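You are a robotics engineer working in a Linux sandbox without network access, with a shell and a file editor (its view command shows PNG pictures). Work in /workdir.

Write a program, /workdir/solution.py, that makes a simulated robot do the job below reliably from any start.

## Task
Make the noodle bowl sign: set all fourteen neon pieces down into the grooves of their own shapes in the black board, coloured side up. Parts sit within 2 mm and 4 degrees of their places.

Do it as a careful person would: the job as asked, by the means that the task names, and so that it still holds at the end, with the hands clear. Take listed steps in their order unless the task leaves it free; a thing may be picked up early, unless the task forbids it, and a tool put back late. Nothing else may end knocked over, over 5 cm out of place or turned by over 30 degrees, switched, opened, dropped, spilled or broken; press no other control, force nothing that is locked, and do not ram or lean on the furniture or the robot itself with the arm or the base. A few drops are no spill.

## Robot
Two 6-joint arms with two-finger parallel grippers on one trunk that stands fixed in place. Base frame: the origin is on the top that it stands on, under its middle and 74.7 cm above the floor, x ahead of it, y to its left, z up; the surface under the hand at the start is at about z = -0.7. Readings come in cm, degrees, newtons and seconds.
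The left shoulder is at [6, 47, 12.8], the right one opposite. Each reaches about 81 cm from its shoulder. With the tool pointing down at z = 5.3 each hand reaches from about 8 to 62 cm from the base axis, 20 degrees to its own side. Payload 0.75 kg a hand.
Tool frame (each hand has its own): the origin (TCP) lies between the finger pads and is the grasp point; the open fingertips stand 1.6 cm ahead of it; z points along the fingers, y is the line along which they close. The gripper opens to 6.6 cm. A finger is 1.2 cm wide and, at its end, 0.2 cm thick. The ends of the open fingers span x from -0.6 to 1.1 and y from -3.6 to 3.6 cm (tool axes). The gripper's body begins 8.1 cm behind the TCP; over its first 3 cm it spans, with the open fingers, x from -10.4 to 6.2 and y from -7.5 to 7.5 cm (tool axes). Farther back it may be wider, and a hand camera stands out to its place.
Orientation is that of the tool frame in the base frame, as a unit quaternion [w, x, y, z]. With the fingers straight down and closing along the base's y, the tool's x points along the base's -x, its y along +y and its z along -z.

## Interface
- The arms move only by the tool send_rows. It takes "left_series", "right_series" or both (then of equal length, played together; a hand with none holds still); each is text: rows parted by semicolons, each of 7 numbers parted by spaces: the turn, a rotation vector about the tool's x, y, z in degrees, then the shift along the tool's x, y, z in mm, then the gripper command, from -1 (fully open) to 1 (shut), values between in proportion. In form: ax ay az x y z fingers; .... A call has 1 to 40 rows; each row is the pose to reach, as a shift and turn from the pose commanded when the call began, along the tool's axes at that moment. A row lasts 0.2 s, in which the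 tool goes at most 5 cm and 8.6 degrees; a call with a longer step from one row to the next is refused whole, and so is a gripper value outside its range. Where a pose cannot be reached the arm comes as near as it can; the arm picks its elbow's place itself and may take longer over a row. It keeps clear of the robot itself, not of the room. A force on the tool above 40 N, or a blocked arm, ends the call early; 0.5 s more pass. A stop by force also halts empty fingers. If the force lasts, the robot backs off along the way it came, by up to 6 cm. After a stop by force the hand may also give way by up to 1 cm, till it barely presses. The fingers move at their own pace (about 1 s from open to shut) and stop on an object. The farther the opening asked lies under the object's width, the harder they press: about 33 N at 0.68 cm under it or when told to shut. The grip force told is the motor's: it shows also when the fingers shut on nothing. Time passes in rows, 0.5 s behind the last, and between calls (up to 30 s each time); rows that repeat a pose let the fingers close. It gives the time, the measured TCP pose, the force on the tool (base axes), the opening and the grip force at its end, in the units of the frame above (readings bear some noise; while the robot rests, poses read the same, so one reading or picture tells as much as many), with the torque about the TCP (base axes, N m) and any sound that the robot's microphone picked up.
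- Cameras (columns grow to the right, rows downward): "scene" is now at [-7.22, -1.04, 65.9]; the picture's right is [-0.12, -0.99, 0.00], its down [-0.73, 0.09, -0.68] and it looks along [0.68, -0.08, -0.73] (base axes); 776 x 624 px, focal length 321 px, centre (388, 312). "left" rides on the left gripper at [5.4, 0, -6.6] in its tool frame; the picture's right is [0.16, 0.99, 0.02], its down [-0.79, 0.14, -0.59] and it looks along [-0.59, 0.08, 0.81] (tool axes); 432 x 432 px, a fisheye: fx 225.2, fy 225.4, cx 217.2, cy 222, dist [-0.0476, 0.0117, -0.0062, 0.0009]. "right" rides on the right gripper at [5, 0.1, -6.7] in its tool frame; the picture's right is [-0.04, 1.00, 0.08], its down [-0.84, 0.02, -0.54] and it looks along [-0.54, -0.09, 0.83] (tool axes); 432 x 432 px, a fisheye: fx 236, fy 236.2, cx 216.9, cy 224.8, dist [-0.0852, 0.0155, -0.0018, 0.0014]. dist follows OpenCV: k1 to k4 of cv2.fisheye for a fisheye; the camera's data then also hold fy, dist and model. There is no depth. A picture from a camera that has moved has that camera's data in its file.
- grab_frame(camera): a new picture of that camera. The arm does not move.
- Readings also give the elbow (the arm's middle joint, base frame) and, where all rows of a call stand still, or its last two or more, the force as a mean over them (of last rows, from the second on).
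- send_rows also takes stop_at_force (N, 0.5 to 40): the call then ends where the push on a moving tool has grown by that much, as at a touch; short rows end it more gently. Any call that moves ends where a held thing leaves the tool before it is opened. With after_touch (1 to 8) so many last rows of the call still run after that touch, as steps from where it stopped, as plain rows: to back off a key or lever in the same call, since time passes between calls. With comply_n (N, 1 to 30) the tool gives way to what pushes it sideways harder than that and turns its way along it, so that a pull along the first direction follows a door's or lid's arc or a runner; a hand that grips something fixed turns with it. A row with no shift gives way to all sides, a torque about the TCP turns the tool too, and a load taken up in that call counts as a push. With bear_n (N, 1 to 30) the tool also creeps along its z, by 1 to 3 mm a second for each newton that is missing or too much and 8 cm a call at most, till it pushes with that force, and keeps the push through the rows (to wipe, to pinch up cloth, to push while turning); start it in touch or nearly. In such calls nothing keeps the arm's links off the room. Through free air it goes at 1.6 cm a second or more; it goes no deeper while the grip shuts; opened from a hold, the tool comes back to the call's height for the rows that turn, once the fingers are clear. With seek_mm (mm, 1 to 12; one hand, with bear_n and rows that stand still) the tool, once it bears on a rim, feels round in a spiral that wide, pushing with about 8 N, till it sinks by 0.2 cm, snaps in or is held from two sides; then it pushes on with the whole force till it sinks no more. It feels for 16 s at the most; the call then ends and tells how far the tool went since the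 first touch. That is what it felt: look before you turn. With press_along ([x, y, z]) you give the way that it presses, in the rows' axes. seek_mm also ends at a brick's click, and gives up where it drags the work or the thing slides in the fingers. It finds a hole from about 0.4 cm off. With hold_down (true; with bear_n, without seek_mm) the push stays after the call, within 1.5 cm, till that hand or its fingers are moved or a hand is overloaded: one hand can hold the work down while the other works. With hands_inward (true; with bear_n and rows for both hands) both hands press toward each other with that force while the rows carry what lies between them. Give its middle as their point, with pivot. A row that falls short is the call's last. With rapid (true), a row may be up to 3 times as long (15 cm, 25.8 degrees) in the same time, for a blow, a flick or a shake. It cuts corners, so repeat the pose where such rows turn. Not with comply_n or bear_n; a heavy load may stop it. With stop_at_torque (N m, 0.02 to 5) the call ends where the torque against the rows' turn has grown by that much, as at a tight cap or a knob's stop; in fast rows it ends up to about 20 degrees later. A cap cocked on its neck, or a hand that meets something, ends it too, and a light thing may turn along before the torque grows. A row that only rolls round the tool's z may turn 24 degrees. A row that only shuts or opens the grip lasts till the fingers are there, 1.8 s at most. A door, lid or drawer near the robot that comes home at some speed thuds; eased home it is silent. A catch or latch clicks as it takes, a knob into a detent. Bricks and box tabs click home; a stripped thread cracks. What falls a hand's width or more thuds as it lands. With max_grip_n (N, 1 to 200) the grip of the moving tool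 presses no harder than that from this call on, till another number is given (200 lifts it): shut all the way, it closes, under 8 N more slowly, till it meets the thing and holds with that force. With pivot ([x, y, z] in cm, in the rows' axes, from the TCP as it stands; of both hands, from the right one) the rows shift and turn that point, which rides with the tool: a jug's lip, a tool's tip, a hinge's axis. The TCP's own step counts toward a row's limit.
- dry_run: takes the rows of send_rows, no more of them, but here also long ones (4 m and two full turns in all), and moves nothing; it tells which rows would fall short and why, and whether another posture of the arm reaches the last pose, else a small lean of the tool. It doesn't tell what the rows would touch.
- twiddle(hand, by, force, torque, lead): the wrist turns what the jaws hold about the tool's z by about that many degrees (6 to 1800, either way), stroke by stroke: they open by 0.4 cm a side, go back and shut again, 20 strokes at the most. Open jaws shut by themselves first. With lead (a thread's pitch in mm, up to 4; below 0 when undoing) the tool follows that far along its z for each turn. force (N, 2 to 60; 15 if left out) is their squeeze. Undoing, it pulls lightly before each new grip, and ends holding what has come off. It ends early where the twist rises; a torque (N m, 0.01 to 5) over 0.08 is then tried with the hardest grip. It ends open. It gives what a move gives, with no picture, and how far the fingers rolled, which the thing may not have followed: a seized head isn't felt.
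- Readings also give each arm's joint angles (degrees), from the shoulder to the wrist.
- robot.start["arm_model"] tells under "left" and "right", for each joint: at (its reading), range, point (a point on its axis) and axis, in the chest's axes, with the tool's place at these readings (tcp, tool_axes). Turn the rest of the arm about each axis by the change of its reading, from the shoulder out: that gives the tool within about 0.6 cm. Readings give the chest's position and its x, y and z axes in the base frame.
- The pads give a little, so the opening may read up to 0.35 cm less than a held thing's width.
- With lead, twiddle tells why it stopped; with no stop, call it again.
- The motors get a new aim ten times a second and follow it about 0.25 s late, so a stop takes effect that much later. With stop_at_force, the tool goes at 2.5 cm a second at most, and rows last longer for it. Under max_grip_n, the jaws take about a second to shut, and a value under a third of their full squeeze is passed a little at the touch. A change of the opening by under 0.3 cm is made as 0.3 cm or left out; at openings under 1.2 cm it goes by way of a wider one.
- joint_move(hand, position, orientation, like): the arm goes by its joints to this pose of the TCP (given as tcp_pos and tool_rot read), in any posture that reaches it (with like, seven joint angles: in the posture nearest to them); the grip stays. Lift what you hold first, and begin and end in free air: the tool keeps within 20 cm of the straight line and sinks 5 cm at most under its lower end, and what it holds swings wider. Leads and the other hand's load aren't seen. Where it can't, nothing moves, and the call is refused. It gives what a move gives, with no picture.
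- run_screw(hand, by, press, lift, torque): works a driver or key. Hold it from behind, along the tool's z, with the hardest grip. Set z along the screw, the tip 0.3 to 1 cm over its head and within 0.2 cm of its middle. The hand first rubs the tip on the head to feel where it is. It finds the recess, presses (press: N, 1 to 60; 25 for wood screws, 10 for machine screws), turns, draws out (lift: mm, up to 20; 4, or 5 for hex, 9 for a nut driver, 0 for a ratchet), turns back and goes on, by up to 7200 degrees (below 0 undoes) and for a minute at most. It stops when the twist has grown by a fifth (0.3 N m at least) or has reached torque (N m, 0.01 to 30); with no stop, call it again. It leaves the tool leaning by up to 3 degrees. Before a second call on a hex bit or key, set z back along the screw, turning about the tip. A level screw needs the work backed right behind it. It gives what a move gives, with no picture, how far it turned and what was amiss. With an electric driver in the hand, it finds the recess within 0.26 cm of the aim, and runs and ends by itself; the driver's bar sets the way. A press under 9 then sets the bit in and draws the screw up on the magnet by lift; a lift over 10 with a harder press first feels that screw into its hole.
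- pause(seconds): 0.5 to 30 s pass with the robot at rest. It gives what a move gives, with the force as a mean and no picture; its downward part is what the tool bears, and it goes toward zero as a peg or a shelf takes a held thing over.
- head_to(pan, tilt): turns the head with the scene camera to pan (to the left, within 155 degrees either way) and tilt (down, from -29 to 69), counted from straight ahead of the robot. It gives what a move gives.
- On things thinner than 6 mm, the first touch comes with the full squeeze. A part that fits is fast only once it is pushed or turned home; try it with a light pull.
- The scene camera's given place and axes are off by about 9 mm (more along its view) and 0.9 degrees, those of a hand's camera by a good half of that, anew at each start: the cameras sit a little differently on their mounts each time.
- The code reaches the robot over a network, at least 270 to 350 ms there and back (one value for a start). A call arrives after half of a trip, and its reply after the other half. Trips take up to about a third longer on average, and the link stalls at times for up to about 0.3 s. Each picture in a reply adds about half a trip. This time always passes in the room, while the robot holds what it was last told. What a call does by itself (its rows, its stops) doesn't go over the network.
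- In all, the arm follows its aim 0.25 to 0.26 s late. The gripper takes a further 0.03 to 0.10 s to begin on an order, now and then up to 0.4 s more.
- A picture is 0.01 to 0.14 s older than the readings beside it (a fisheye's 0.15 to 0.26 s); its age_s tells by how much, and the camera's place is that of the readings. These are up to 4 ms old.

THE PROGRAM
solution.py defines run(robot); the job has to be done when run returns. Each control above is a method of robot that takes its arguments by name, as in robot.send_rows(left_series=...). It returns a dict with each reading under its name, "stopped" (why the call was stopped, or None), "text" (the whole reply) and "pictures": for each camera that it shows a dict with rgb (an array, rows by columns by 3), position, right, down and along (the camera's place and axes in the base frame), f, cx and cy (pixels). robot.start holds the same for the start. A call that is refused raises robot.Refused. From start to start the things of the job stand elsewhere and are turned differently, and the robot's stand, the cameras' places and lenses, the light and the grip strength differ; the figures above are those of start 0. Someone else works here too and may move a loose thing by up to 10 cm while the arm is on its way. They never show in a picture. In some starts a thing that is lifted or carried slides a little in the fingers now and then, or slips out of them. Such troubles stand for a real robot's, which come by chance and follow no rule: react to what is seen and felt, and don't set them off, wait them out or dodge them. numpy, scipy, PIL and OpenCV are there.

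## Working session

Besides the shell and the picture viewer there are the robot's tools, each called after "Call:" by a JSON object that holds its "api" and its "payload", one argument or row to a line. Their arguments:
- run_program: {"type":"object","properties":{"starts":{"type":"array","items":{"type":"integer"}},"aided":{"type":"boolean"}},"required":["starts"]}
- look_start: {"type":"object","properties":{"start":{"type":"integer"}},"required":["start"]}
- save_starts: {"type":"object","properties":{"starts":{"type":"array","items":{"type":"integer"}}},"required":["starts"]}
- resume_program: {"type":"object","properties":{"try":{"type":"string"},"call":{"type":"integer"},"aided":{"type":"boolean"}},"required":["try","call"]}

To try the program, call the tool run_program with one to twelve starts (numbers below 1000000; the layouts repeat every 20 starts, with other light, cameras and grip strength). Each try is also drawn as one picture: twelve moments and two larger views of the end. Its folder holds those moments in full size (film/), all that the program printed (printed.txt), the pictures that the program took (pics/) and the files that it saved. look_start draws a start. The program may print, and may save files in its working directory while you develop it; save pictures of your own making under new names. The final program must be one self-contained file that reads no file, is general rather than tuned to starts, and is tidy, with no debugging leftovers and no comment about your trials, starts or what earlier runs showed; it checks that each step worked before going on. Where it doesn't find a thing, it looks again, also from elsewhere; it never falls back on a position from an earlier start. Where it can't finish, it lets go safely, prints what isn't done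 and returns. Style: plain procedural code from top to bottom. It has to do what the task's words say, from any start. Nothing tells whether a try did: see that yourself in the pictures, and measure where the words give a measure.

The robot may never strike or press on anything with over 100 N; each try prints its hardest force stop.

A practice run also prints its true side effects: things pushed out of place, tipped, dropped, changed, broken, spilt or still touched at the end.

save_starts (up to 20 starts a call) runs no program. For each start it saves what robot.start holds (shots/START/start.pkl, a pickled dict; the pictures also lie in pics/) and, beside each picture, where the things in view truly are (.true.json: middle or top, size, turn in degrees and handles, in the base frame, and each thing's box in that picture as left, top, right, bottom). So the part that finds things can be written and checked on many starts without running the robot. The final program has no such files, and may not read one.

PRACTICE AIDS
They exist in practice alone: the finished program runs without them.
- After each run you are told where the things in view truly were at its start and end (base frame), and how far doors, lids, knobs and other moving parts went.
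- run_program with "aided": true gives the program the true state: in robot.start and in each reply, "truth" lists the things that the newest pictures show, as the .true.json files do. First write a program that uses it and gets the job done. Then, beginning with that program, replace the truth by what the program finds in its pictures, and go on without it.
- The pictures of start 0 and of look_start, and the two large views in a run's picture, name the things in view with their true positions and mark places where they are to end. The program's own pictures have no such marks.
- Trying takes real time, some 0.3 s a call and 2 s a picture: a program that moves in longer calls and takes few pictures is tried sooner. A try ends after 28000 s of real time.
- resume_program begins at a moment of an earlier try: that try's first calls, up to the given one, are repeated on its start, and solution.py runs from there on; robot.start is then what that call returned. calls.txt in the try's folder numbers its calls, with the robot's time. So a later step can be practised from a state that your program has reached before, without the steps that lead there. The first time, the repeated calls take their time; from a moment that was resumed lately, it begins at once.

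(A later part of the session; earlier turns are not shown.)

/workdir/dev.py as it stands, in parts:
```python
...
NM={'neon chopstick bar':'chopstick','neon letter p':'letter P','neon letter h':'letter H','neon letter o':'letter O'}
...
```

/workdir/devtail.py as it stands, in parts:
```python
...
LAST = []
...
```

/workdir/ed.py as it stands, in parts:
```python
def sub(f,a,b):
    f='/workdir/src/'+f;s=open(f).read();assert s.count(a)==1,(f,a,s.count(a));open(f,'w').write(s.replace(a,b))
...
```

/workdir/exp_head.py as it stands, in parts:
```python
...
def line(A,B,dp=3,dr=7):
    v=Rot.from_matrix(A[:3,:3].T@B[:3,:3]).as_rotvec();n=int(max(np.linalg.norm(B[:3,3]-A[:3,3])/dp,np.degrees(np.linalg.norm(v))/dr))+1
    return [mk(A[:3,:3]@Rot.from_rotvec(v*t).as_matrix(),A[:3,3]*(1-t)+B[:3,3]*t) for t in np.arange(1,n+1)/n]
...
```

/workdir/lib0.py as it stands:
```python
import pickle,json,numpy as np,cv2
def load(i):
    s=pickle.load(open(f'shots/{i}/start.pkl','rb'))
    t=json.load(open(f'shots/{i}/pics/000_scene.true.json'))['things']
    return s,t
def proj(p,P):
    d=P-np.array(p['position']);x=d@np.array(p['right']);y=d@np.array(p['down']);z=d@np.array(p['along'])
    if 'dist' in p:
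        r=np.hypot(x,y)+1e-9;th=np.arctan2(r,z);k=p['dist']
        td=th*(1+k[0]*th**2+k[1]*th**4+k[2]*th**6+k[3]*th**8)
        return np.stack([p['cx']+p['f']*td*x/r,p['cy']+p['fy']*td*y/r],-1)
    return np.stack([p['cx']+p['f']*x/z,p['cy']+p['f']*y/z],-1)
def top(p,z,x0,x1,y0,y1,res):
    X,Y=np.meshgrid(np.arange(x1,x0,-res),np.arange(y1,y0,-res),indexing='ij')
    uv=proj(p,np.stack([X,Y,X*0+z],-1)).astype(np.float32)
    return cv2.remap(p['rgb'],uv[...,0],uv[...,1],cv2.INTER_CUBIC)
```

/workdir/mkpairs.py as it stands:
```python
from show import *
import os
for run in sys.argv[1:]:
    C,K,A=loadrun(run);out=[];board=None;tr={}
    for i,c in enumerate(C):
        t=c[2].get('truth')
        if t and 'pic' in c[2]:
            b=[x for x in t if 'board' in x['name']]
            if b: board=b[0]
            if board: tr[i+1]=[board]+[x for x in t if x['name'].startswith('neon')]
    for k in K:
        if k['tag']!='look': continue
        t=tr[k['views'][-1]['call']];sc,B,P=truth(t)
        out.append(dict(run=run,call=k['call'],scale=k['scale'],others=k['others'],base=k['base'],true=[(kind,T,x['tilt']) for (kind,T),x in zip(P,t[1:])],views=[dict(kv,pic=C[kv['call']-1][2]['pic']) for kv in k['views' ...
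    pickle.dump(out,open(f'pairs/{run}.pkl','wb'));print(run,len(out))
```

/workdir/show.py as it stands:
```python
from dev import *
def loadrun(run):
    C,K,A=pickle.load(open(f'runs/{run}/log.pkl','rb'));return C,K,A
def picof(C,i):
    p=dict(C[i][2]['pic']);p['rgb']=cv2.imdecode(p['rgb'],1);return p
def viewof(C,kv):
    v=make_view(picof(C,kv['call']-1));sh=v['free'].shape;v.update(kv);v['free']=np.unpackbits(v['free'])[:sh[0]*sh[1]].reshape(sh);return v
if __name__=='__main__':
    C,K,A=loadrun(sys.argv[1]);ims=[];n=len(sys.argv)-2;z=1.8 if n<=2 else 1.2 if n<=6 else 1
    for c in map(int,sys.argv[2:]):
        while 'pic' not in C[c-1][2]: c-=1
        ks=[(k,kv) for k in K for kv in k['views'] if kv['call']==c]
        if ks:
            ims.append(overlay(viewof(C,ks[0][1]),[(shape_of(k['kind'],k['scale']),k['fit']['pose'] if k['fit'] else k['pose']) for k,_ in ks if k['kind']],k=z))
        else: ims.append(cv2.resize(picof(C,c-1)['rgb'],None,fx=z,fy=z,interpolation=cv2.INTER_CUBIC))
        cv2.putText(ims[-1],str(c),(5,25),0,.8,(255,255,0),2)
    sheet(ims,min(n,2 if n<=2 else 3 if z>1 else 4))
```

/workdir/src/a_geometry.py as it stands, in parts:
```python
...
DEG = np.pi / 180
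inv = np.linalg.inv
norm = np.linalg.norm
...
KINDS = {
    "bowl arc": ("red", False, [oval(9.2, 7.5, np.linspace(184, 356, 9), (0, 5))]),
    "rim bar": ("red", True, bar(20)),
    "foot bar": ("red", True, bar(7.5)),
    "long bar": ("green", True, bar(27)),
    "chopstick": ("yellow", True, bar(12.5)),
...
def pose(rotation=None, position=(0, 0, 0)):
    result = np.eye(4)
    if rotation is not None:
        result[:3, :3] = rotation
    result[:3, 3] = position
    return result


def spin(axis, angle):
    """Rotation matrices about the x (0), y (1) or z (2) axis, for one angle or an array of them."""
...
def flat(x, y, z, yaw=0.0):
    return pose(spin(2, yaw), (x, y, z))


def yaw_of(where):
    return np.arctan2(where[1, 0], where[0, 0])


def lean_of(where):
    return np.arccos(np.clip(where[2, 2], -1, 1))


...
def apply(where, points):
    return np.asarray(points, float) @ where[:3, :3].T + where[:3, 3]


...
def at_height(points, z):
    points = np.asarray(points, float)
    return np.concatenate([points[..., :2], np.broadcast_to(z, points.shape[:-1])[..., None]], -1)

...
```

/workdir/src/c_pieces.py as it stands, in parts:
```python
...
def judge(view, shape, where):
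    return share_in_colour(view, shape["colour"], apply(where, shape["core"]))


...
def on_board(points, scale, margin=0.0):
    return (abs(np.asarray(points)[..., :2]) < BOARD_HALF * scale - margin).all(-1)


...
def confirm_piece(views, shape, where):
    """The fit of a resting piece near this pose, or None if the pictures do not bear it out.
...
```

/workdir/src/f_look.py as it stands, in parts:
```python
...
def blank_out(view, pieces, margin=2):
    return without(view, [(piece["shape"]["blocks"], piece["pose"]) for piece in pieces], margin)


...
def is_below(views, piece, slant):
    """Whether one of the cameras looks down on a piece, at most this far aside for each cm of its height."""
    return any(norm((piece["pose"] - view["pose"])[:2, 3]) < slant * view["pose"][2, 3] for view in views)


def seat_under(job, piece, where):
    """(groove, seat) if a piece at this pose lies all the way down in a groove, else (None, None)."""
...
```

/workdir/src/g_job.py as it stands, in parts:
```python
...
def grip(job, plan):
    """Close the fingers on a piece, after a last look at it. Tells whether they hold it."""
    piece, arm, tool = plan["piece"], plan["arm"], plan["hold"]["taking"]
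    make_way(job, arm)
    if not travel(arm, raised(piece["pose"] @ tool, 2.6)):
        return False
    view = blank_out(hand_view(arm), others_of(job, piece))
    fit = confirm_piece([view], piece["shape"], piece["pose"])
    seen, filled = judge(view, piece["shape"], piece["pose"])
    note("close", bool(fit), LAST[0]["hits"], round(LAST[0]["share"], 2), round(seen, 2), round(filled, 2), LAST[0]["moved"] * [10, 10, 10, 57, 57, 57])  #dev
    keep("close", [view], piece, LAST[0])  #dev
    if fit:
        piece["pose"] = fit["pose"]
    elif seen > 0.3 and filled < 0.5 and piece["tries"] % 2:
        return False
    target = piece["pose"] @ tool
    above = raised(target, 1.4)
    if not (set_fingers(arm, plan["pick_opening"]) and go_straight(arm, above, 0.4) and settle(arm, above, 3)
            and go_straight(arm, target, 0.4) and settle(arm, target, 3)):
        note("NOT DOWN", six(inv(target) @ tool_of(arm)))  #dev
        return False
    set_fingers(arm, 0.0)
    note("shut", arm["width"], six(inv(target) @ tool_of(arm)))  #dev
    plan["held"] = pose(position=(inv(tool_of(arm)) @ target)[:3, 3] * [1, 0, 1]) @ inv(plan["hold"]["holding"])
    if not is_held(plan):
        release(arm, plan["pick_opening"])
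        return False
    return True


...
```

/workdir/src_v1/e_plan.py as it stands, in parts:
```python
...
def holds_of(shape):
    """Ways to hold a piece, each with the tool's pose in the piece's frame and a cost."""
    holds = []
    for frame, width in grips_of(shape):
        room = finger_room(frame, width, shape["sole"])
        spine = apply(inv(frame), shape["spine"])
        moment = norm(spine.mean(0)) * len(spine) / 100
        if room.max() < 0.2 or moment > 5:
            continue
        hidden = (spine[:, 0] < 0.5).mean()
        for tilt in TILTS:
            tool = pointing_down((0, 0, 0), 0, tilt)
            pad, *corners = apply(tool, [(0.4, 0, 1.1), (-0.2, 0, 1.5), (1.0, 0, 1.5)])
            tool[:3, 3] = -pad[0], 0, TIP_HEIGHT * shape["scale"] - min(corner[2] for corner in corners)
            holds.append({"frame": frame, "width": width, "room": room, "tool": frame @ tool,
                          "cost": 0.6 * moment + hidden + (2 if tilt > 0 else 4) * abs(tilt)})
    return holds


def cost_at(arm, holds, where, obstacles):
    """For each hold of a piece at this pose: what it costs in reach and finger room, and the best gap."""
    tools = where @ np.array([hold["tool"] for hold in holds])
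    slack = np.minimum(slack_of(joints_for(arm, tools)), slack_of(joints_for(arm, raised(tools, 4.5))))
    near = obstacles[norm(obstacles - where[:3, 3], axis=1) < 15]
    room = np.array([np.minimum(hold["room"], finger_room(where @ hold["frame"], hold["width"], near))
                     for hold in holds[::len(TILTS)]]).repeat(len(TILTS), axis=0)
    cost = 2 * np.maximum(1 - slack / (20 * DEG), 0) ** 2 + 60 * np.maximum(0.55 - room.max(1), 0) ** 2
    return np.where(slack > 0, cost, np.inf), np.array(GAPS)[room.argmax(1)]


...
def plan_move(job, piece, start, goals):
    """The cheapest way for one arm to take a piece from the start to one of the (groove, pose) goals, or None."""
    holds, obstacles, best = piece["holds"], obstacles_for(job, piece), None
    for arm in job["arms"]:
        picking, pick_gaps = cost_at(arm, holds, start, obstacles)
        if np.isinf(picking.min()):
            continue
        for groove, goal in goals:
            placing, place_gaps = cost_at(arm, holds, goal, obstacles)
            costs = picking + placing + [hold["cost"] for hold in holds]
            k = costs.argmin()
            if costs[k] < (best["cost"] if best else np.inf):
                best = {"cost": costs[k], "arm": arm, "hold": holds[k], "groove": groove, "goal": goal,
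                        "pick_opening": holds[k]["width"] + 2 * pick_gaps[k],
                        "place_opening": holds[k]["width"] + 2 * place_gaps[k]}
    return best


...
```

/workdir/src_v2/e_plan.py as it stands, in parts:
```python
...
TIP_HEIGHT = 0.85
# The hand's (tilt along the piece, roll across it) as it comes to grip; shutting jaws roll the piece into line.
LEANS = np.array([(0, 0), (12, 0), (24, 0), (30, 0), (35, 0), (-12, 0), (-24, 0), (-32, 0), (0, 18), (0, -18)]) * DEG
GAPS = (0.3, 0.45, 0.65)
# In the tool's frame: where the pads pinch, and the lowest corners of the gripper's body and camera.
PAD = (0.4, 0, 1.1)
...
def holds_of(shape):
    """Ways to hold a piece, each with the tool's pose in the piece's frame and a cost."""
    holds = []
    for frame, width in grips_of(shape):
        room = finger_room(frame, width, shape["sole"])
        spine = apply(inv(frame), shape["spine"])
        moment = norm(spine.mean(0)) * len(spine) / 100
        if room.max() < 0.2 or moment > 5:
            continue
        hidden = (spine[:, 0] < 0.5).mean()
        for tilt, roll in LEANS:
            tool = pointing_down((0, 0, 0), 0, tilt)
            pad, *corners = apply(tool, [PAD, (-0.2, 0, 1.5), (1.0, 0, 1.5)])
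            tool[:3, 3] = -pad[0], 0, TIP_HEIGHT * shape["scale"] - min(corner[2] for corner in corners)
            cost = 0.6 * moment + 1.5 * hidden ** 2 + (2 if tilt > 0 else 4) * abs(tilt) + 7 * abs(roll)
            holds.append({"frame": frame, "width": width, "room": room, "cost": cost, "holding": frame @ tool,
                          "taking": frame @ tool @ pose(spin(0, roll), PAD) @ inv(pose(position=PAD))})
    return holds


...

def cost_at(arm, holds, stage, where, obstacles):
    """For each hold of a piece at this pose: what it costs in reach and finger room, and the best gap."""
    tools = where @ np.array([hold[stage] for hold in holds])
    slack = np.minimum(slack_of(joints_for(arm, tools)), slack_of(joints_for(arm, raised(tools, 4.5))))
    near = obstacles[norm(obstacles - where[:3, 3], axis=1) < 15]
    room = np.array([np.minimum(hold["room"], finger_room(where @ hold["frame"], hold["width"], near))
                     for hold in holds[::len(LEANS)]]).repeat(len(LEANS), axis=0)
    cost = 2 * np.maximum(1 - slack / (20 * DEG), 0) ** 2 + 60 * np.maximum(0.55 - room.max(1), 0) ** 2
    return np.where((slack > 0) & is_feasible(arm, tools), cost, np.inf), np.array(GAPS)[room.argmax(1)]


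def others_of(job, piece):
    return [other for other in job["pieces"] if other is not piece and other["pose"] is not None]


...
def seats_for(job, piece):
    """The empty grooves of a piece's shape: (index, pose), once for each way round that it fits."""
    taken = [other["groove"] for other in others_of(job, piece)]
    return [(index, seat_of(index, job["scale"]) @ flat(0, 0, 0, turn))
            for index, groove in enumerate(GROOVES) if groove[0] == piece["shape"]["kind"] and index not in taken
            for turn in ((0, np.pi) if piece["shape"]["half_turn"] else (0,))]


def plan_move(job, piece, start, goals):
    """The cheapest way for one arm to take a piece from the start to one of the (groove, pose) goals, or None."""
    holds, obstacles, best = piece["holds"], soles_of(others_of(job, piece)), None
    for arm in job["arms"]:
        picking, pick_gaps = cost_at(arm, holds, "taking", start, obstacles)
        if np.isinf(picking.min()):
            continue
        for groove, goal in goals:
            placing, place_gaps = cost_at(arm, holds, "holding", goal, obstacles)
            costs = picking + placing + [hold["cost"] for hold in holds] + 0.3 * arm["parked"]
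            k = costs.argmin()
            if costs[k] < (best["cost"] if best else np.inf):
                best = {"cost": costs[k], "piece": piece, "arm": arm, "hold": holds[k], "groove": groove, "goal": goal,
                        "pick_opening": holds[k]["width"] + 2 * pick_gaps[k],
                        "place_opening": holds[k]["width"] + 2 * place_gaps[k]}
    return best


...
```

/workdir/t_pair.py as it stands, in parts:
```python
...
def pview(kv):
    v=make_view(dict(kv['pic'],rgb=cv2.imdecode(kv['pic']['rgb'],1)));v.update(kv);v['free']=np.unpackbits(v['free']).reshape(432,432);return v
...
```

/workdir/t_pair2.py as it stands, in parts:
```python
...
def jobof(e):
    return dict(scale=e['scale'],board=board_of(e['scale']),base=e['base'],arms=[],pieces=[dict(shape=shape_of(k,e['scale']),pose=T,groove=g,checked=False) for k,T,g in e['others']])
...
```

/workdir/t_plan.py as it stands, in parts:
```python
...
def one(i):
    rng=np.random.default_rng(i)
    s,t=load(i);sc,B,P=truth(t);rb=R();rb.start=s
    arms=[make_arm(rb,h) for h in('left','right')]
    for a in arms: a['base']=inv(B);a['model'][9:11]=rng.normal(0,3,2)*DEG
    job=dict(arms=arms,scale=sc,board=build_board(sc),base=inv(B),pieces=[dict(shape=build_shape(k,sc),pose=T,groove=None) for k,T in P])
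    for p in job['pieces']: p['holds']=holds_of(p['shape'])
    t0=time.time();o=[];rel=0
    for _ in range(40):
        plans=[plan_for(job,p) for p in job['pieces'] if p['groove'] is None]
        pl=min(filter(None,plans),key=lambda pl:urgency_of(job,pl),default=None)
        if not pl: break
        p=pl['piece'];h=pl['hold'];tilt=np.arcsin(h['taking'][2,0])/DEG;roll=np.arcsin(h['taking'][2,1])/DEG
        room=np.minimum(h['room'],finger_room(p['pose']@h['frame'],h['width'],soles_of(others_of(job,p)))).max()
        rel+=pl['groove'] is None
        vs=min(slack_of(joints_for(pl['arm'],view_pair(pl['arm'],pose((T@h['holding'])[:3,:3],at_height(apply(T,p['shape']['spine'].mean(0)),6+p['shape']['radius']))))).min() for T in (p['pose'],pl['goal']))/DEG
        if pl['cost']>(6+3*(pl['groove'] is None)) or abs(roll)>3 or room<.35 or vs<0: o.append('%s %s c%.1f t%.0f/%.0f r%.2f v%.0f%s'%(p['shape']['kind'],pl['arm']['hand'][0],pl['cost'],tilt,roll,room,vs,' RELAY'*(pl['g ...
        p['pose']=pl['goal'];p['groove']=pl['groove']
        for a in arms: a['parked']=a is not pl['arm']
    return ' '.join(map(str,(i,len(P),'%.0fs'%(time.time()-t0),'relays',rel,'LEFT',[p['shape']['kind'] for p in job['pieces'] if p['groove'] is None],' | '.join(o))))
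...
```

```bash
cd /workdir && sed -i "s/t=tr\[k\['views'\]\[-1\]\['call'\]\];sc,B,P=truth(t)/t=tr.get(k['views'][-1]['call'])\n        if not t: continue\n        sc,B,P=truth(t)/" mkpairs.py && sed -i "s/true=\[(kind,T,x\['tilt'\]) for (kind,T),x in zip(P,t\[1:\])\]/true=[(kind,T,x['tilt']) for (kind,T),x in zip(P,t[1:])],raw=t,B=B/" mkpairs.py && python3 mkpairs.py 011_start14 011_start16 011_start19 011_start2 011_start5 011_start11
cat > t_pair3.py <<'E'
"""confirm_piece on all pairs, for truly upright flat pieces near their believed pose"""
from t_pair2 import *
def one(f):
    out=[]
    for e in pickle.load(open(f,'rb')):
        job=jobof(e);raw=[pview(kv) for kv in e['views']]
        for p in others_of(job,None):
            sh=p['shape'];cand=[(norm((T-p['pose'])[:2,3]),T,t) for k,T,t in e['true'] if k==sh['kind']]
            if not cand: continue
            d,T,tilt=min(cand,key=lambda c:c[0])
            if min(judge(v,sh,p['pose'])[0] for v in raw)<.6 or not is_below(raw,p,.9): continue
            if sh['half_turn'] and (T[:3,0]@p['pose'][:3,0])<0: T=T@flat(0,0,0,np.pi)
            dy=abs((yaw_of(T)-yaw_of(p['pose'])+np.pi)%(2*np.pi)-np.pi)
            near=d+dy*sh['radius']<1.2
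            seated=bool(on_board(T[:3,3],e['scale']) and T[2,3]<-.4 and tilt<=1)
            if seated: T=min((s for g,s in seats_for(dict(job,pieces=[]),p)),key=lambda s:norm(s-T))
            ridge=at_height(sh['spine'],1.4*e['scale'])
            views=[blank_out(v,others_of(job,p)) for v in raw]
            ok=confirm_piece(views,sh,p['pose']);fit=LAST[0];off=10*(apply(fit['pose'],ridge)-apply(T,ridge))
            c=np.mean([v['pose'][:2,3] for v in raw],0)
            out.append(dict(kind=sh['kind'],run=e['run'],call=e['call'],near=near,tilt=tilt,ok=bool(ok),seated=seated,said=seat_under(dict(job,pieces=[]),p,fit['pose'])[0] is not None,first=p['groove'] is None,seen=fit['seen'],filled=fit['filled'],ending=fit['ending'],xy=norm(off[:,:2],axis=1).max(),zmax=off[:,2].max(),zmean=off[:,2].mean(),lean=lean_of(fit['pose'])/DEG,share=fit['share'],h=views[0]['pose'][2,3],aside=norm(c-T[:2,3])))
    return out
if __name__=='__main__':
    from multiprocessing import Pool
    with Pool(2) as p: R=sum(p.map(one,sorted(glob.glob('pairs/*.pkl'))),[])
    pickle.dump(R,open('/tmp/R.pkl','wb'))
    np.set_printoptions(precision=2,floatmode='fixed')
    for pre in ('009','011'):
      for kind in KINDS:
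        X=[r for r in R if r['kind']==kind and r['near'] and r['tilt']<=1 and r['run'].startswith(pre)];S=[r for r in X if r['seated']]
        g=lambda X,k,q: np.percentile([r[k] for r in X],q)
        print(pre,f'{kind:11s}',len(X),'fail',sum(not r['ok'] for r in X),'share',g(X,'share',[0,5,50]),'| seated',len(S),'missed',sum(not r['said'] for r in S),'xy',g(S,'xy',[50,95,100]),'zmax',g(S,'zmax',[50,95,100]))
    print('false seated',[(r['run'],r['call'],r['kind'],round(r['xy'],1),round(r['zmax'],1),r['tilt']) for r in R if r['ok'] and r['said'] and not r['seated']])
    print('false ok',[(r['run'],r['call'],r['kind'],round(r['xy'],1),round(r['share'],2),r['tilt']) for r in R if r['ok'] and (r['xy']>8 or r['tilt']>40)])
E
time python3 t_pair3.py
```

```text
011_start14 15
011_start16 130
011_start19 117
011_start2 153
011_start5 69
011_start11 100
009 bowl arc    52 fail 0 share [0.90 0.94 1.00] | seated 35 missed 2 xy [0.97 2.14 2.95] zmax [1.98 3.77 6.87]
009 rim bar     51 fail 1 share [0.75 0.79 1.00] | seated 18 missed 0 xy [0.83 1.30 1.36] zmax [0.93 2.33 2.40]
009 foot bar    62 fail 0 share [0.77 0.85 0.99] | seated 48 missed 5 xy [0.93 3.14 4.18] zmax [1.24 3.56 3.82]
009 long bar    52 fail 4 share [0.58 0.79 1.00] | seated 32 missed 4 xy [1.13 3.91 8.88] zmax [0.53 5.78 6.74]
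009 chopstick   130 fail 2 share [0.68 0.80 0.99] | seated 70 missed 7 xy [0.88 2.92 4.58] zmax [ 1.19  5.94 12.58]
009 zigzag      70 fail 0 share [0.74 0.87 0.96] | seated 53 missed 2 xy [0.82 2.59 4.66] zmax [0.74 2.36 3.11]
009 steam wave  179 fail 0 share [0.93 0.96 0.99] | seated 96 missed 1 xy [0.90 1.74 2.07] zmax [1.29 3.02 5.54]
009 letter P    62 fail 0 share [0.86 0.91 0.97] | seated 18 missed 0 xy [0.50 1.39 1.75] zmax [1.50 2.74 2.97]
009 letter H    80 fail 0 share [0.86 0.93 0.98] | seated 52 missed 0 xy [0.78 1.78 2.08] zmax [1.55 3.23 3.83]
009 letter O    53 fail 0 share [0.91 0.93 0.97] | seated 14 missed 0 xy [0.49 1.01 1.53] zmax [1.31 2.59 3.12]
009 accent hook 74 fail 4 share [0.55 0.88 0.97] | seated 61 missed 4 xy [0.63 2.09 5.65] zmax [1.33 2.93 4.09]
011 bowl arc    147 fail 0 share [0.91 0.94 0.99] | seated 54 missed 0 xy [0.57 1.73 2.29] zmax [0.87 1.92 2.46]
011 rim bar     107 fail 10 share [0.77 0.78 0.99] | seated 44 missed 4 xy [0.73 2.05 3.01] zmax [0.22 4.18 5.34]
011 foot bar    127 fail 9 share [0.62 0.86 0.99] | seated 103 missed 10 xy [1.21 2.50 6.34] zmax [0.45 3.89 5.43]
011 long bar    97 fail 7 share [0.80 0.90 1.00] | seated 25 missed 0 xy [0.53 1.50 1.72] zmax [0.24 1.10 1.25]
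011 chopstick   200 fail 6 share [0.80 0.83 0.98] | seated 61 missed 2 xy [0.70 2.21 2.51] zmax [1.23 3.36 6.44]
011 zigzag      142 fail 1 share [0.77 0.83 0.95] | seated 61 missed 0 xy [0.81 2.48 2.80] zmax [0.22 1.67 2.69]
011 steam wave  430 fail 1 share [0.57 0.89 0.98] | seated 177 missed 2 xy [1.17 2.37 3.35] zmax [1.00 2.83 3.93]
011 letter P    133 fail 0 share [0.74 0.89 0.97] | seated 55 missed 0 xy [0.99 1.99 2.85] zmax [1.66 2.80 3.15]
011 letter H    166 fail 0 share [0.81 0.91 0.98] | seated 144 missed 2 xy [0.70 1.78 4.37] zmax [1.49 3.36 5.51]
011 letter O    104 fail 1 share [0.79 0.90 0.96] | seated 23 missed 0 xy [0.73 1.41 1.57] zmax [1.71 2.99 3.18]
011 accent hook 154 fail 0 share [0.81 0.91 0.97] | seated 131 missed 3 xy [0.81 2.77 3.72] zmax [1.26 2.56 3.04]
false seated []
false ok [('011_start14', 116, 'foot bar', np.float64(2.5), 0.73, 90), ('011_start14', 131, 'foot bar', np.float64(3.6), 0.72, 90), ('011_start14', 146, 'foot bar', np.float64(2.6), 0.73, 90), ('011_start14', 161, 'foot bar', np.float64(2.9), 0.75, 90), ('011_start14', 177, 'foot bar', np.float64(3.2), 0.72, 90), ('011_start14', 195, 'foot bar', np.float64(3.3), 0.73, 90), ('011_start14', 212, 'foot bar', np.float64(3.1), 0.71, 90), ('011_start16', 411, 'chopstick', np.float64(4.4), 0.94, 87), ('011_start16', 415, 'chopstick', np.float64(4.6), 0.94, 87), ('011_start16', 431, 'chopstick', np.float64(5.0), 0.93, 87), ('011_start16', 448, 'chopstick', np.float64(4.1), 0.94, 87), ('011_start16', 464, 'chopstick', np.float64(4.1), 0.94, 87), ('011_start16', 483, 'chopstick', np.float64(4.2), 0.93, 87), ('011_start16', 502, 'chopstick', np.float64(4.0), 0.94, 87), ('011_start16', 518, 'chopstick', np.float64(4.6), 0.94, 87), ('011_start16', 553, 'chopstick', np.float64(3.8), 0.93, 87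), ('011_start16', 557, 'chopstick', np.float64(3.1), 0.71, 87), ('011_start16', 693, 'foot bar', np.float64(5.0), 0.78, 90), ('011_start16', 705, 'foot bar', np.float64(4.9), 0.9, 90), ('011_start16', 718, 'foot bar', np.float64(5.0), 0.71, 90), ('011_start16', 731, 'foot bar', np.float64(4.8), 0.7, 90), ('011_start16', 744, 'foot bar', np.float64(4.7), 0.86, 90), ('011_start16', 757, 'foot bar', np.float64(3.8), 0.76, 90), ('011_start16', 770, 'foot bar', np.float64(5.1), 0.84, 90), ('011_start16', 817, 'foot bar', np.float64(4.1), 0.9, 90), ('011_start16', 990, 'chopstick', np.float64(4.8), 0.78, 90), ('011_start16', 1180, 'chopstick', np.float64(3.2), 0.95, 90), ('011_start16', 1188, 'chopstick', np.float64(4.2), 1.0, 90), ('011_start16', 1202, 'foot bar', np.float64(4.0), 0.91, 90), ('011_start19', 351, 'chopstick', np.float64(4.5), 0.72, 89), ('011_start19', 369, 'chopstick', np.float64(4.2), 0.7, 89), ('011_start19', 385, 'chopstick', np.float64(5.2), 0.71, 89), ('011_start19', 399, 'chopstick', np.float64(4.3), 0.72, 89), ('011_start19', 414, 'chopstick', np.float64(4.2), 0.72, 89), ('011_start19', 431, 'chopstick', np.float64(4.1), 0.69, 90), ('011_start19', 445, 'chopstick', np.float64(3.9), 0.7, 90), ('011_start19', 449, 'chopstick', np.float64(4.2), 0.74, 90), ('011_start19', 486, 'chopstick', np.float64(5.9), 0.73, 90), ('011_start19', 494, 'chopstick', np.float64(1.1), 0.69, 90), ('011_start19', 510, 'chopstick', np.float64(2.3), 0.69, 90), ('011_start19', 514, 'chopstick', np.float64(5.7), 0.64, 90), ('011_start19', 514, 'chopstick', np.float64(2.9), 0.94, 90), ('011_start19', 532, 'chopstick', np.float64(2.0), 0.69, 90), ('011_start19', 536, 'chopstick', np.float64(5.8), 0.65, 90), ('011_start19', 536, 'chopstick', np.float64(2.4), 0.94, 90), ('011_start19',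 552, 'chopstick', np.float64(2.1), 0.72, 90), ('011_start19', 556, 'chopstick', np.float64(5.6), 0.63, 90), ('011_start19', 556, 'chopstick', np.float64(2.6), 0.97, 90), ('011_start19', 573, 'chopstick', np.float64(1.2), 0.7, 90), ('011_start19', 577, 'chopstick', np.float64(6.1), 0.65, 90), ('011_start19', 577, 'chopstick', np.float64(1.6), 0.95, 90), ('011_start19', 594, 'chopstick', np.float64(2.2), 0.69, 90), ('011_start19', 598, 'chopstick', np.float64(5.9), 0.65, 90), ('011_start19', 598, 'chopstick', np.float64(2.9), 0.96, 90), ('011_start19', 613, 'chopstick', np.float64(2.1), 0.71, 90), ('011_start19', 617, 'chopstick', np.float64(2.5), 0.95, 90), ('011_start19', 649, 'chopstick', np.float64(6.0), 0.64, 90), ('011_start19', 649, 'chopstick', np.float64(2.8), 0.79, 90), ('011_start19', 654, 'chopstick', np.float64(2.2), 0.93, 90), ('011_start19', 658, 'chopstick', np.float64(2.1), 0.99, 90), ('011_start19', 681, 'chopstick', np.float64(3.8), 0.96, 90), ('011_start19', 685, 'chopstick', np.float64(3.7), 0.99, 90), ('011_start19', 693, 'chopstick', np.float64(3.8), 0.98, 90), ('011_start19', 716, 'chopstick', np.float64(3.5), 0.97, 90), ('011_start19', 720, 'chopstick', np.float64(3.7), 0.98, 90), ('011_start19', 733, 'chopstick', np.float64(7.1), 0.63, 90), ('011_start19', 737, 'chopstick', np.float64(5.6), 0.98, 90), ('011_start19', 741, 'chopstick', np.float64(5.8), 0.76, 90), ('011_start19', 741, 'chopstick', np.float64(4.3), 0.97, 90), ('011_start19', 745, 'chopstick', np.float64(3.0), 0.96, 90), ('011_start19', 749, 'chopstick', np.float64(2.3), 0.99, 90), ('011_start19', 754, 'long bar', np.float64(25.1), 0.84, 0), ('011_start19', 754, 'chopstick', np.float64(3.4), 0.99, 90), ('011_start19', 758, 'chopstick', np.float64(3.6), 0.97, 90), ('011_start19', 771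, 'chopstick', np.float64(6.5), 0.64, 90), ('011_start19', 775, 'chopstick', np.float64(5.6), 0.96, 90), ('011_start19', 779, 'chopstick', np.float64(5.5), 0.73, 90), ('011_start19', 779, 'chopstick', np.float64(4.1), 0.99, 90), ('011_start19', 783, 'chopstick', np.float64(2.9), 0.93, 90), ('011_start19', 787, 'chopstick', np.float64(2.3), 0.95, 90), ('011_start19', 792, 'chopstick', np.float64(3.6), 0.95, 90), ('011_start19', 816, 'chopstick', np.float64(3.4), 0.97, 90), ('011_start19', 820, 'chopstick', np.float64(3.9), 0.99, 90), ('011_start19', 833, 'chopstick', np.float64(6.1), 0.64, 90), ('011_start19', 837, 'chopstick', np.float64(5.6), 1.0, 90), ('011_start19', 841, 'chopstick', np.float64(6.4), 0.79, 90), ('011_start19', 841, 'chopstick', np.float64(4.5), 0.97, 90), ('011_start19', 845, 'chopstick', np.float64(2.9), 0.89, 90), ('011_start19', 849, 'chopstick', np.float64(2.6), 0.95, 90), ('011_start19', 854, 'chopstick', np.float64(3.7), 0.97, 90), ('011_start19', 863, 'chopstick', np.float64(5.3), 0.92, 90), ('011_start19', 887, 'chopstick', np.float64(2.1), 0.96, 90), ('011_start19', 907, 'chopstick', np.float64(1.5), 0.97, 90), ('011_start19', 911, 'rim bar', np.float64(12.8), 0.83, 0), ('011_start19', 1018, 'rim bar', np.float64(4.4), 0.86, 90), ('011_start19', 1018, 'chopstick', np.float64(3.7), 0.72, 90), ('011_start19', 1022, 'long bar', np.float64(27.6), 0.9, 90), ('011_start19', 1022, 'rim bar', np.float64(4.5), 0.76, 90), ('011_start19', 1022, 'chopstick', np.float64(3.5), 0.77, 90), ('011_start19', 1039, 'long bar', np.float64(27.6), 0.9, 90), ('011_start19', 1039, 'rim bar', np.float64(3.3), 0.76, 90), ('011_start19', 1039, 'chopstick', np.float64(3.6), 0.74, 90), ('011_start19', 1054, 'long bar', np.float64(27.6), 0.87, 90), ('011_start19', 1054, 'rim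 bar', np.float64(2.5), 0.77, 90), ('011_start19', 1054, 'chopstick', np.float64(3.9), 0.7, 90), ('011_start19', 1069, 'long bar', np.float64(29.6), 0.85, 90), ('011_start19', 1069, 'rim bar', np.float64(3.0), 0.76, 90), ('011_start19', 1069, 'chopstick', np.float64(4.1), 0.78, 90), ('011_start19', 1085, 'long bar', np.float64(30.2), 0.85, 90), ('011_start19', 1085, 'rim bar', np.float64(4.3), 0.76, 90), ('011_start19', 1085, 'chopstick', np.float64(3.8), 0.64, 90), ('011_start19', 1102, 'long bar', np.float64(33.0), 0.85, 90), ('011_start19', 1102, 'rim bar', np.float64(3.4), 0.76, 90), ('011_start19', 1102, 'chopstick', np.float64(3.9), 0.71, 90), ('011_start19', 1118, 'rim bar', np.float64(2.6), 0.77, 84), ('011_start19', 1118, 'chopstick', np.float64(3.8), 0.91, 90), ('011_start19', 1135, 'chopstick', np.float64(2.0), 0.96, 90), ('011_start19', 1140, 'rim bar', np.float64(5.6), 0.65, 90), ('011_start19', 1140, 'chopstick', np.float64(2.4), 0.93, 90), ('011_start19', 1144, 'chopstick', np.float64(4.2), 0.72, 90), ('011_start19', 1148, 'rim bar', np.float64(4.0), 0.73, 90), ('011_start19', 1148, 'chopstick', np.float64(1.9), 0.63, 90), ('011_start2', 429, 'rim bar', np.float64(3.4), 0.74, 92), ('011_start2', 445, 'rim bar', np.float64(3.4), 0.72, 92), ('011_start2', 464, 'rim bar', np.float64(2.9), 0.73, 92), ('011_start2', 477, 'rim bar', np.float64(3.0), 0.71, 92), ('011_start2', 493, 'rim bar', np.float64(2.8), 0.72, 92), ('011_start2', 560, 'rim bar', np.float64(4.5), 0.65, 90), ('011_start2', 586, 'rim bar', np.float64(5.1), 0.74, 90), ('011_start2', 611, 'rim bar', np.float64(5.9), 0.74, 90), ('011_start2', 640, 'rim bar', np.float64(3.9), 0.63, 90), ('011_start2', 644, 'rim bar', np.float64(5.1), 0.74, 90), ('011_start2', 670, 'rim bar', np.float64(4.7), 0.66, 90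), ('011_start2', 674, 'rim bar', np.float64(5.3), 0.74, 90), ('011_start2', 698, 'rim bar', np.float64(5.1), 0.72, 90), ('011_start2', 702, 'rim bar', np.float64(5.1), 0.73, 90), ('011_start2', 724, 'rim bar', np.float64(4.7), 0.67, 90), ('011_start2', 728, 'rim bar', np.float64(5.1), 0.72, 90), ('011_start2', 752, 'rim bar', np.float64(5.6), 0.7, 90), ('011_start2', 1229, 'rim bar', np.float64(3.1), 0.93, 90), ('011_start2', 1233, 'rim bar', np.float64(2.8), 0.95, 90), ('011_start2', 1259, 'rim bar', np.float64(3.1), 0.93, 90), ('011_start2', 1263, 'rim bar', np.float64(3.2), 0.94, 90), ('011_start2', 1287, 'rim bar', np.float64(2.7), 0.94, 90), ('011_start2', 1291, 'rim bar', np.float64(3.0), 0.93, 90), ('011_start2', 1315, 'rim bar', np.float64(3.2), 0.95, 90), ('011_start2', 1319, 'rim bar', np.float64(2.7), 0.95, 90), ('011_start2', 1345, 'rim bar', np.float64(2.8), 0.94, 90), ('011_start2', 1349, 'rim bar', np.float64(3.0), 0.93, 90), ('011_start2', 1373, 'rim bar', np.float64(2.9), 0.95, 90), ('011_start2', 1377, 'rim bar', np.float64(2.7), 0.95, 90), ('011_start2', 1399, 'rim bar', np.float64(2.7), 0.94, 90), ('011_start2', 1421, 'rim bar', np.float64(3.2), 0.68, 90), ('011_start2', 1425, 'rim bar', np.float64(4.2), 0.74, 90), ('011_start2', 1450, 'rim bar', np.float64(2.2), 1.0, 90), ('011_start2', 1454, 'rim bar', np.float64(2.2), 0.76, 90), ('011_start2', 1530, 'rim bar', np.float64(3.2), 0.73, 90), ('011_start2', 1539, 'rim bar', np.float64(3.7), 0.82, 90), ('011_start2', 1548, 'rim bar', np.float64(3.6), 0.71, 90), ('011_start2', 1557, 'rim bar', np.float64(3.8), 0.85, 90), ('011_start2', 1571, 'rim bar', np.float64(3.7), 0.73, 90), ('011_start2', 1634, 'rim bar', np.float64(3.7), 0.74, 90), ('011_start5', 316, 'foot bar', np.float64(5.3), 0.99, 90), ('011_start5',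 371, 'foot bar', np.float64(5.2), 0.97, 90), ('011_start5', 385, 'foot bar', np.float64(4.7), 0.95, 90), ('011_start5', 399, 'foot bar', np.float64(4.7), 0.93, 90), ('011_start5', 412, 'foot bar', np.float64(5.5), 0.93, 90), ('011_start5', 427, 'foot bar', np.float64(5.2), 0.92, 90), ('011_start5', 442, 'foot bar', np.float64(4.7), 0.92, 90), ('011_start5', 457, 'foot bar', np.float64(5.3), 0.94, 90), ('011_start5', 472, 'foot bar', np.float64(5.9), 0.94, 90), ('011_start5', 487, 'foot bar', np.float64(4.0), 0.98, 90), ('011_start5', 847, 'foot bar', np.float64(6.7), 0.92, 90)]
real	1m48.554s
user	3m24.392s
sys	0m1.764s
```

```bash
cd /workdir && cp -r src src_v3 && python3 - <<'E'
from ed import *
sub('e_plan.py','''# The hand's (tilt along the piece, roll across it) as it comes to grip; shutting jaws roll the piece into line.
LEANS = np.array([(0, 0), (12, 0), (24, 0), (30, 0), (35, 0), (-12, 0), (-24, 0), (-32, 0), (0, 18), (0, -18)]) * DEG
''','''# How the hand may tilt along a piece, and how far each finger may stand off from it before it grips.
TILTS = np.array([0, 12, 24, 30, 35, -12, -24, -32]) * DEG
''')
sub('e_plan.py','for tilt, roll in LEANS:','for tilt in TILTS:')
sub('e_plan.py',''' * abs(tilt) + 7 * abs(roll)
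            holds.append({"frame": frame, "width": width, "room": room, "cost": cost, "holding": frame @ tool,
                          "taking": frame @ tool @ pose(spin(0, roll), PAD) @ inv(pose(position=PAD))})
''',''' * abs(tilt)
            holds.append({"frame": frame, "width": width, "room": room, "cost": cost, "tool": frame @ tool})
''')
sub('e_plan.py','def cost_at(arm, holds, stage, where, obstacles):','def cost_at(arm, holds, where, obstacles):')
sub('e_plan.py','hold[stage]','hold["tool"]')
sub('e_plan.py','holds[::len(LEANS)]]).repeat(len(LEANS), axis=0)','holds[::len(TILTS)]]).repeat(len(TILTS), axis=0)')
sub('e_plan.py','holds, "taking", start','holds, start')
sub('e_plan.py','holds, "holding", goal','holds, goal')
s=open('src/g_job.py').read().replace('["taking"]','["tool"]').replace('["holding"]','["tool"]');open('src/g_job.py','w').write(s)
s=open('t_plan.py').read().replace("'taking'","'tool'").replace("'holding'","'tool'");open('t_plan.py','w').write(s)
E
time python3 t_plan.py 0 40 | cut -c1-220
```

```text
0 14 1s relays 0 LEFT [] 
1 14 1s relays 1 LEFT [] 
2 14 8s relays 4 LEFT [] accent hook r c2.5 t35/0 r0.65 v-0 | long bar r c6.5 t35/0 r0.65 v1
3 14 4s relays 2 LEFT [] 
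4 14 1s relays 1 LEFT [] 
5 14 5s relays 3 LEFT [] 
6 14 1s relays 0 LEFT [] steam wave l c2.6 t35/0 r0.56 v-5
7 14 7s relays 4 LEFT [] 
8 14 2s relays 0 LEFT [] 
9 14 1s relays 0 LEFT [] accent hook l c0.8 t12/0 r0.65 v-1
10 14 1s relays 1 LEFT [] letter P r c3.2 t35/0 r0.65 v-0
11 14 1s relays 1 LEFT [] steam wave l c2.7 t35/0 r0.63 v-1
12 14 1s relays 0 LEFT [] 
13 14 2s relays 1 LEFT [] letter O r c1.6 t0/0 r0.51 v-1
14 14 1s relays 0 LEFT [] steam wave l c2.7 t35/0 r0.53 v-3
15 14 2s relays 0 LEFT [] 
16 14 1s relays 1 LEFT [] 
17 14 1s relays 1 LEFT [] 
18 14 5s relays 2 LEFT [] chopstick l c2.2 t35/0 r0.65 v-2
19 14 1s relays 0 LEFT [] 
20 14 1s relays 0 LEFT [] 
21 14 1s relays 1 LEFT [] 
22 14 8s relays 4 LEFT [] accent hook r c2.5 t35/0 r0.65 v-2 | long bar r c6.2 t35/0 r0.65 v0
23 14 5s relays 2 LEFT [] chopstick l c2.6 t35/0 r0.65 v-3
24 14 1s relays 1 LEFT [] 
25 14 5s relays 3 LEFT [] 
26 14 1s relays 0 LEFT [] 
27 14 7s relays 4 LEFT [] 
28 14 2s relays 0 LEFT [] 
29 14 1s relays 0 LEFT [] accent hook l c0.8 t12/0 r0.65 v-1
30 14 2s relays 1 LEFT [] 
31 14 1s relays 1 LEFT [] 
32 14 1s relays 0 LEFT [] 
33 14 2s relays 1 LEFT [] letter O r c1.6 t0/0 r0.51 v-1 | steam wave l c2.1 t35/0 r0.60 v-1
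34 14 1s relays 0 LEFT [] steam wave l c2.7 t35/0 r0.53 v-3
35 14 1s relays 0 LEFT [] 
36 14 1s relays 1 LEFT [] 
37 14 1s relays 1 LEFT [] 
38 14 5s relays 2 LEFT [] chopstick l c2.2 t35/0 r0.65 v-2
39 14 1s relays 0 LEFT [] 
real	0m56.564s
user	1m49.308s
sys	0m0.190s
```

```bash
cd /workdir && cat > moved.py <<'E'
from show import *
for d in sorted(sum((glob.glob(f'runs/{a}*') for a in sys.argv[1:]),[])):
    N=open(d+'/notes.txt').read().splitlines();C,K,A=loadrun(d[5:])
    mv=[(int(l.split()[0]),l.split('===== ')[1]) for l in N if '=====' in l]
    last={};out=[]
    for i,c in enumerate(C):
        if 'pic' not in c[2]: continue
        T=c[2].get('truth',[]);names=[x['name'] for x in T]
        for x in T:
            n=x['name']
            if n in ('neon steam wave','neon chopstick bar') or names.count(n)>1: continue
            p=np.array([*x['centre'],x['yaw']])
            if n in last:
                j,q=last[n];dd=norm((p-q)[:2])
                k=NM.get(n,n[5:]);cur=[m for cc,m in mv if cc<=j][-1:]+[m for cc,m in mv if j<=cc<=i]
                if dd>1 and not any(m.startswith(k) for m in cur) and dd<30: out.append('%d %s d%.1f yaw%.0f z%.1f (%.0f,%.0f)->(%.0f,%.0f)'%(i,n,dd,p[3]-q[3],p[2]-q[2],*q[:2],*p[:2]))
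            last[n]=(i,p)
    print(d[5:],' | '.join(out)[:300])
E
python3 moved.py 007 008 009 011; python3 - <<'E'
import sys;sys.path.insert(0,'/workdir')
from lib0 import load
s,t=load(3)
for x in t:
    if not x['name'].startswith('neon'): print({k:x[k] for k in ('name','centre','size','yaw')})
E
```

```text
{'name': 'grooved sign board', 'centre': [44.0, -0.3, 0.4], 'size': [37.9, 31.9, 1.2], 'yaw': -97.0}
{'name': 'brown parts tray', 'centre': [37.2, -33.3, 0.5], 'size': [23.0, 33.5, 1.4], 'yaw': -97.0}Traceback (most recent call last):
  File "/workdir/moved.py", line 12, in <module>
    p=np.array([*x['centre'],x['yaw']])
                             ~^^^^^^^
KeyError: 'yaw'
```

```bash
cd /workdir && sed -i "s/x\['yaw'\]\])/x.get('yaw',0)])/" moved.py && python3 moved.py 007 008 009 011
```

```text
007_start0 
007_start1 
008_start13 
008_start19 
008_start2 
008_start3 
008_start5 
008_start6 
008_start7 
008_start9 
009_start13 
009_start19 288 white jumper plug d25.3 yaw30 z0.0 (22,58)->(48,58) | 296 grey parts tray d4.0 yaw4 z0.0 (38,38)->(41,40)
009_start5 
009_start6 
009_start7 
009_start9 
011_start11 
011_start14 
011_start16 
011_start19 992 neon long bar d2.1 yaw-9 z-0.7 (39,6)->(40,4)
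011_start2 
011_start5 191 neon foot bar d1.6 yaw38 z-0.4 (26,44)->(24,45)
```

```bash
cd /workdir && cat > moved.py <<'E'
from show import *
for d in sorted(sum((glob.glob(f'runs/{a}*') for a in sys.argv[1:]),[])):
    N=open(d+'/notes.txt').read().splitlines();C,K,A=loadrun(d[5:]);st=int(d.split('start')[1])
    s,t=load(st);first=[x for x in t]
    mv=[(int(l.split()[0]),l.split('===== ')[1]) for l in N if '=====' in l]
    shut=[int(l.split()[0]) for l in N if ' shut ' in l]
    touched={}
    for c in shut:
        m=[m for cc,m in mv if cc<=c][-1];touched.setdefault(' '.join(m.split(' left')[0].split(' right')[0].split()),c)
    out={}
    for i,c in enumerate(C):
        if 'pic' not in c[2]: continue
        for x in c[2].get('truth',[]):
            n=x['name'];k=NM.get(n,n[5:]);F=[y for y in first if y['name']==n]
            if not F or i>=touched.get(k,1e9): continue
            y=min(F,key=lambda y:norm(np.subtract(y['centre'],x['centre'])));dd=norm(np.subtract(y['centre'],x['centre']))
            if dd>.8 and n not in out: out[n]='%d %s d%.1f yaw%.0f %s->%s'%(i,n,dd,x.get('yaw',0)-y.get('yaw',0),y['centre'],x['centre'])
    print(d[5:],' | '.join(out.values())[:300])
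E
python3 moved.py 007 008 009 011
```

```text
007_start0 
007_start1 
008_start13 174 neon steam wave d5.3 yaw1 [33.5, 22.6, 0.6]->[38.1, 20.0, 0.6]
008_start19 
008_start2 
008_start3 
008_start5 
008_start6 
008_start7 
008_start9 
009_start13 
009_start19 284 neon steam wave d3.1 yaw3 [34.1, 45.5, 0.4]->[36.8, 47.0, 0.4] | 296 grey parts tray d3.7 yaw4 [38.1, 38.2, -0.2]->[41.3, 40.0, -0.2] | 390 neon letter h d3.0 yaw0 [40.0, -21.7, 0.4]->[43.0, -21.4, 0.4]
009_start5 525 neon rim bar d43.8 yaw265 [45.6, -28.9, 0.6]->[22.1, 7.9, 4.6]
009_start6 
009_start7 
009_start9 
011_start11 
011_start14 
011_start16 
011_start19 
011_start2 
011_start5 191 neon foot bar d1.7 yaw38 [25.9, 43.8, 0.6]->[24.5, 44.6, 0.2]
```

```bash
cd /workdir && grep -n "=====\|STOP\|NOT\|FAIL\|shut" runs/009_start19/notes.txt | cut -c1-150 | head -40; cat calls.py; python3 - <<'E'
from show import *
C,K,A=loadrun('009_start19');last=None
for i,c in enumerate(C):
    if 'pic' in c[2]:
        for x in c[2].get('truth',[]):
            if x['name']=='grey parts tray' and x['centre']!=last: print(i,x['centre'],x['yaw']);last=x['centre']
E
```

```text
39:64 ===== accent hook left 13 0.3 tilt 0 lean 0 [ 16.7 -27.9  -0.6]
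41:75 shut 3.07 [-2.0 -1.5 -1.5  0.1 -0.6  0.4]
50:94 ===== foot bar left 2 0.5 tilt 0 lean 0 [ 15.3 -39.8  -0.5]
52:101 NOT DOWN [ 10.5  44.5 -59.9  -6.4   0.5   0.6]
53:101 GRIP FAILED
54:105 ===== foot bar left 2 0.5 tilt 0 lean 0 [ 15.3 -39.8  -0.7]
56:109 STOPPED send_rows stopped in row 2 (left hand): the force on the tool passed its limit at 59 N (the readings are from after the stop); the comm
57:109 NOT DOWN [-1.6  8.9 -0.4 -7.5  0.9  0.3]
58:109 GRIP FAILED
59:114 ===== foot bar left 2 0.8 tilt 0 lean 7 [ 15.7 -40.0  -0.5]
61:125 NOT DOWN [ 0.0  0.3 -3.6  0.8  0.1  0.1]
62:125 GRIP FAILED
63:129 ===== foot bar left 2 0.5 tilt 0 lean 0 [ 15.8 -39.9  -0.5]
65:136 NOT DOWN [  0.3   0.5 -17.6   0.2   0.2  -0.1]
66:136 GRIP FAILED
67:140 ===== foot bar left 2 0.5 tilt 0 lean 0 [ 15.8 -39.9  -0.5]
69:152 shut 1.04 [ 0.4 -1.2 -2.0  0.8  0.1 -0.1]
78:172 ===== zigzag left 6 0.8 tilt 0 lean 6 [  1.9 -30.8  -0.6]
80:182 shut 1.07 [-0.0  0.9 -1.2 -0.8 -0.4 -0.3]
91:199 NOT SEATED
98:211 ===== bowl arc left 0 1.8 tilt 0 lean 0 [ -6.0 -32.1  -0.6]
100:222 shut 1.07 [ 0.3 -1.4 -2.1 -0.2  0.1 -0.2]
129:282 STOPPED send_rows stopped in row 15 (left hand): the force on the tool passed its limit at 49 N (the readings are from after the stop); the co
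137:299 ===== steam wave left 9 3.7 tilt -32 lean 0 [  4.3 -27.8  -0.6]
139:305 shut 1.04 [ 0.2  0.6  0.3  0.0 -0.0 -0.0]
152:337 ===== steam wave left 7 3.8 tilt 35 lean 0 [  1.1 -42.3  -0.5]
154:344 shut 1.04 [-0.4 -0.1  0.7 -0.0  0.2 -0.2]
165:363 ===== steam wave left 8 5.1 tilt -32 lean 0 [  6.4 -36.0  -0.5]
167:369 shut 1.04 [ 1.9 -1.1  0.3  0.1  0.2  0.0]
179:389 ===== letter H right 11 0.4 tilt 0 lean 0 [10.4 26.0 -0.6]
181:391 GRIP FAILED
184:395 ===== letter H right 11 0.4 tilt 0 lean 0 [ 7.5 26.2 -0.6]
186:405 shut 1.04 [-1.1 -0.0  1.1 -0.1 -0.0 -0.7]
196:424 ===== chopstick right 5 1.0 tilt 12 lean 0 [ 3.5 33.4 -0.6]
198:436 shut 1.04 [ 0.3 -0.4  1.5  0.3  0.3 -0.4]
212:452 NOT SEATED
231:482 ===== chopstick right 5 1.3 tilt 12 lean 0 [1.9 7.0 0.2]
233:493 shut 1.04 [ 1.0 -2.0  0.6  0.5  0.2 -0.2]
251:520 ===== long bar right 3 1.1 tilt 12 lean 8 [13.4 42.2 -0.5]
253:530 shut 1.09 [-0.3  0.6  0.2  0.2 -0.0 -0.7]
from show import *
C,K,A=loadrun(sys.argv[1])
for i in range(int(sys.argv[2])-1,int(sys.argv[3])):
    n,kw,r=C[i]
    if n=='grab_frame': continue
    h='left' if 'left_series' in kw or kw.get('hand')=='left' else 'right'
    extra=[l for l in r['text'].splitlines() if not l.startswith(('left_','right_','time','chest','head','truth'))]
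    print(i+1,n[:4],len(kw.get(h+'_series','').split(';')),'t',r['time'],r[h+'_tcp_pos'],'F',r[h+'_contact_force'],'w',r[h+'_gripper_width'],np.round(r[h+'_joint angles']).astype(int).tolist(),' | '.join(extra)[:330])
57 [38.1, 38.2, -0.2] -85.0
91 [38.1, 38.1, -0.2] -85.0
166 [37.8, 38.1, -0.2] -85.0
296 [41.3, 40.0, -0.2] -81.0
```

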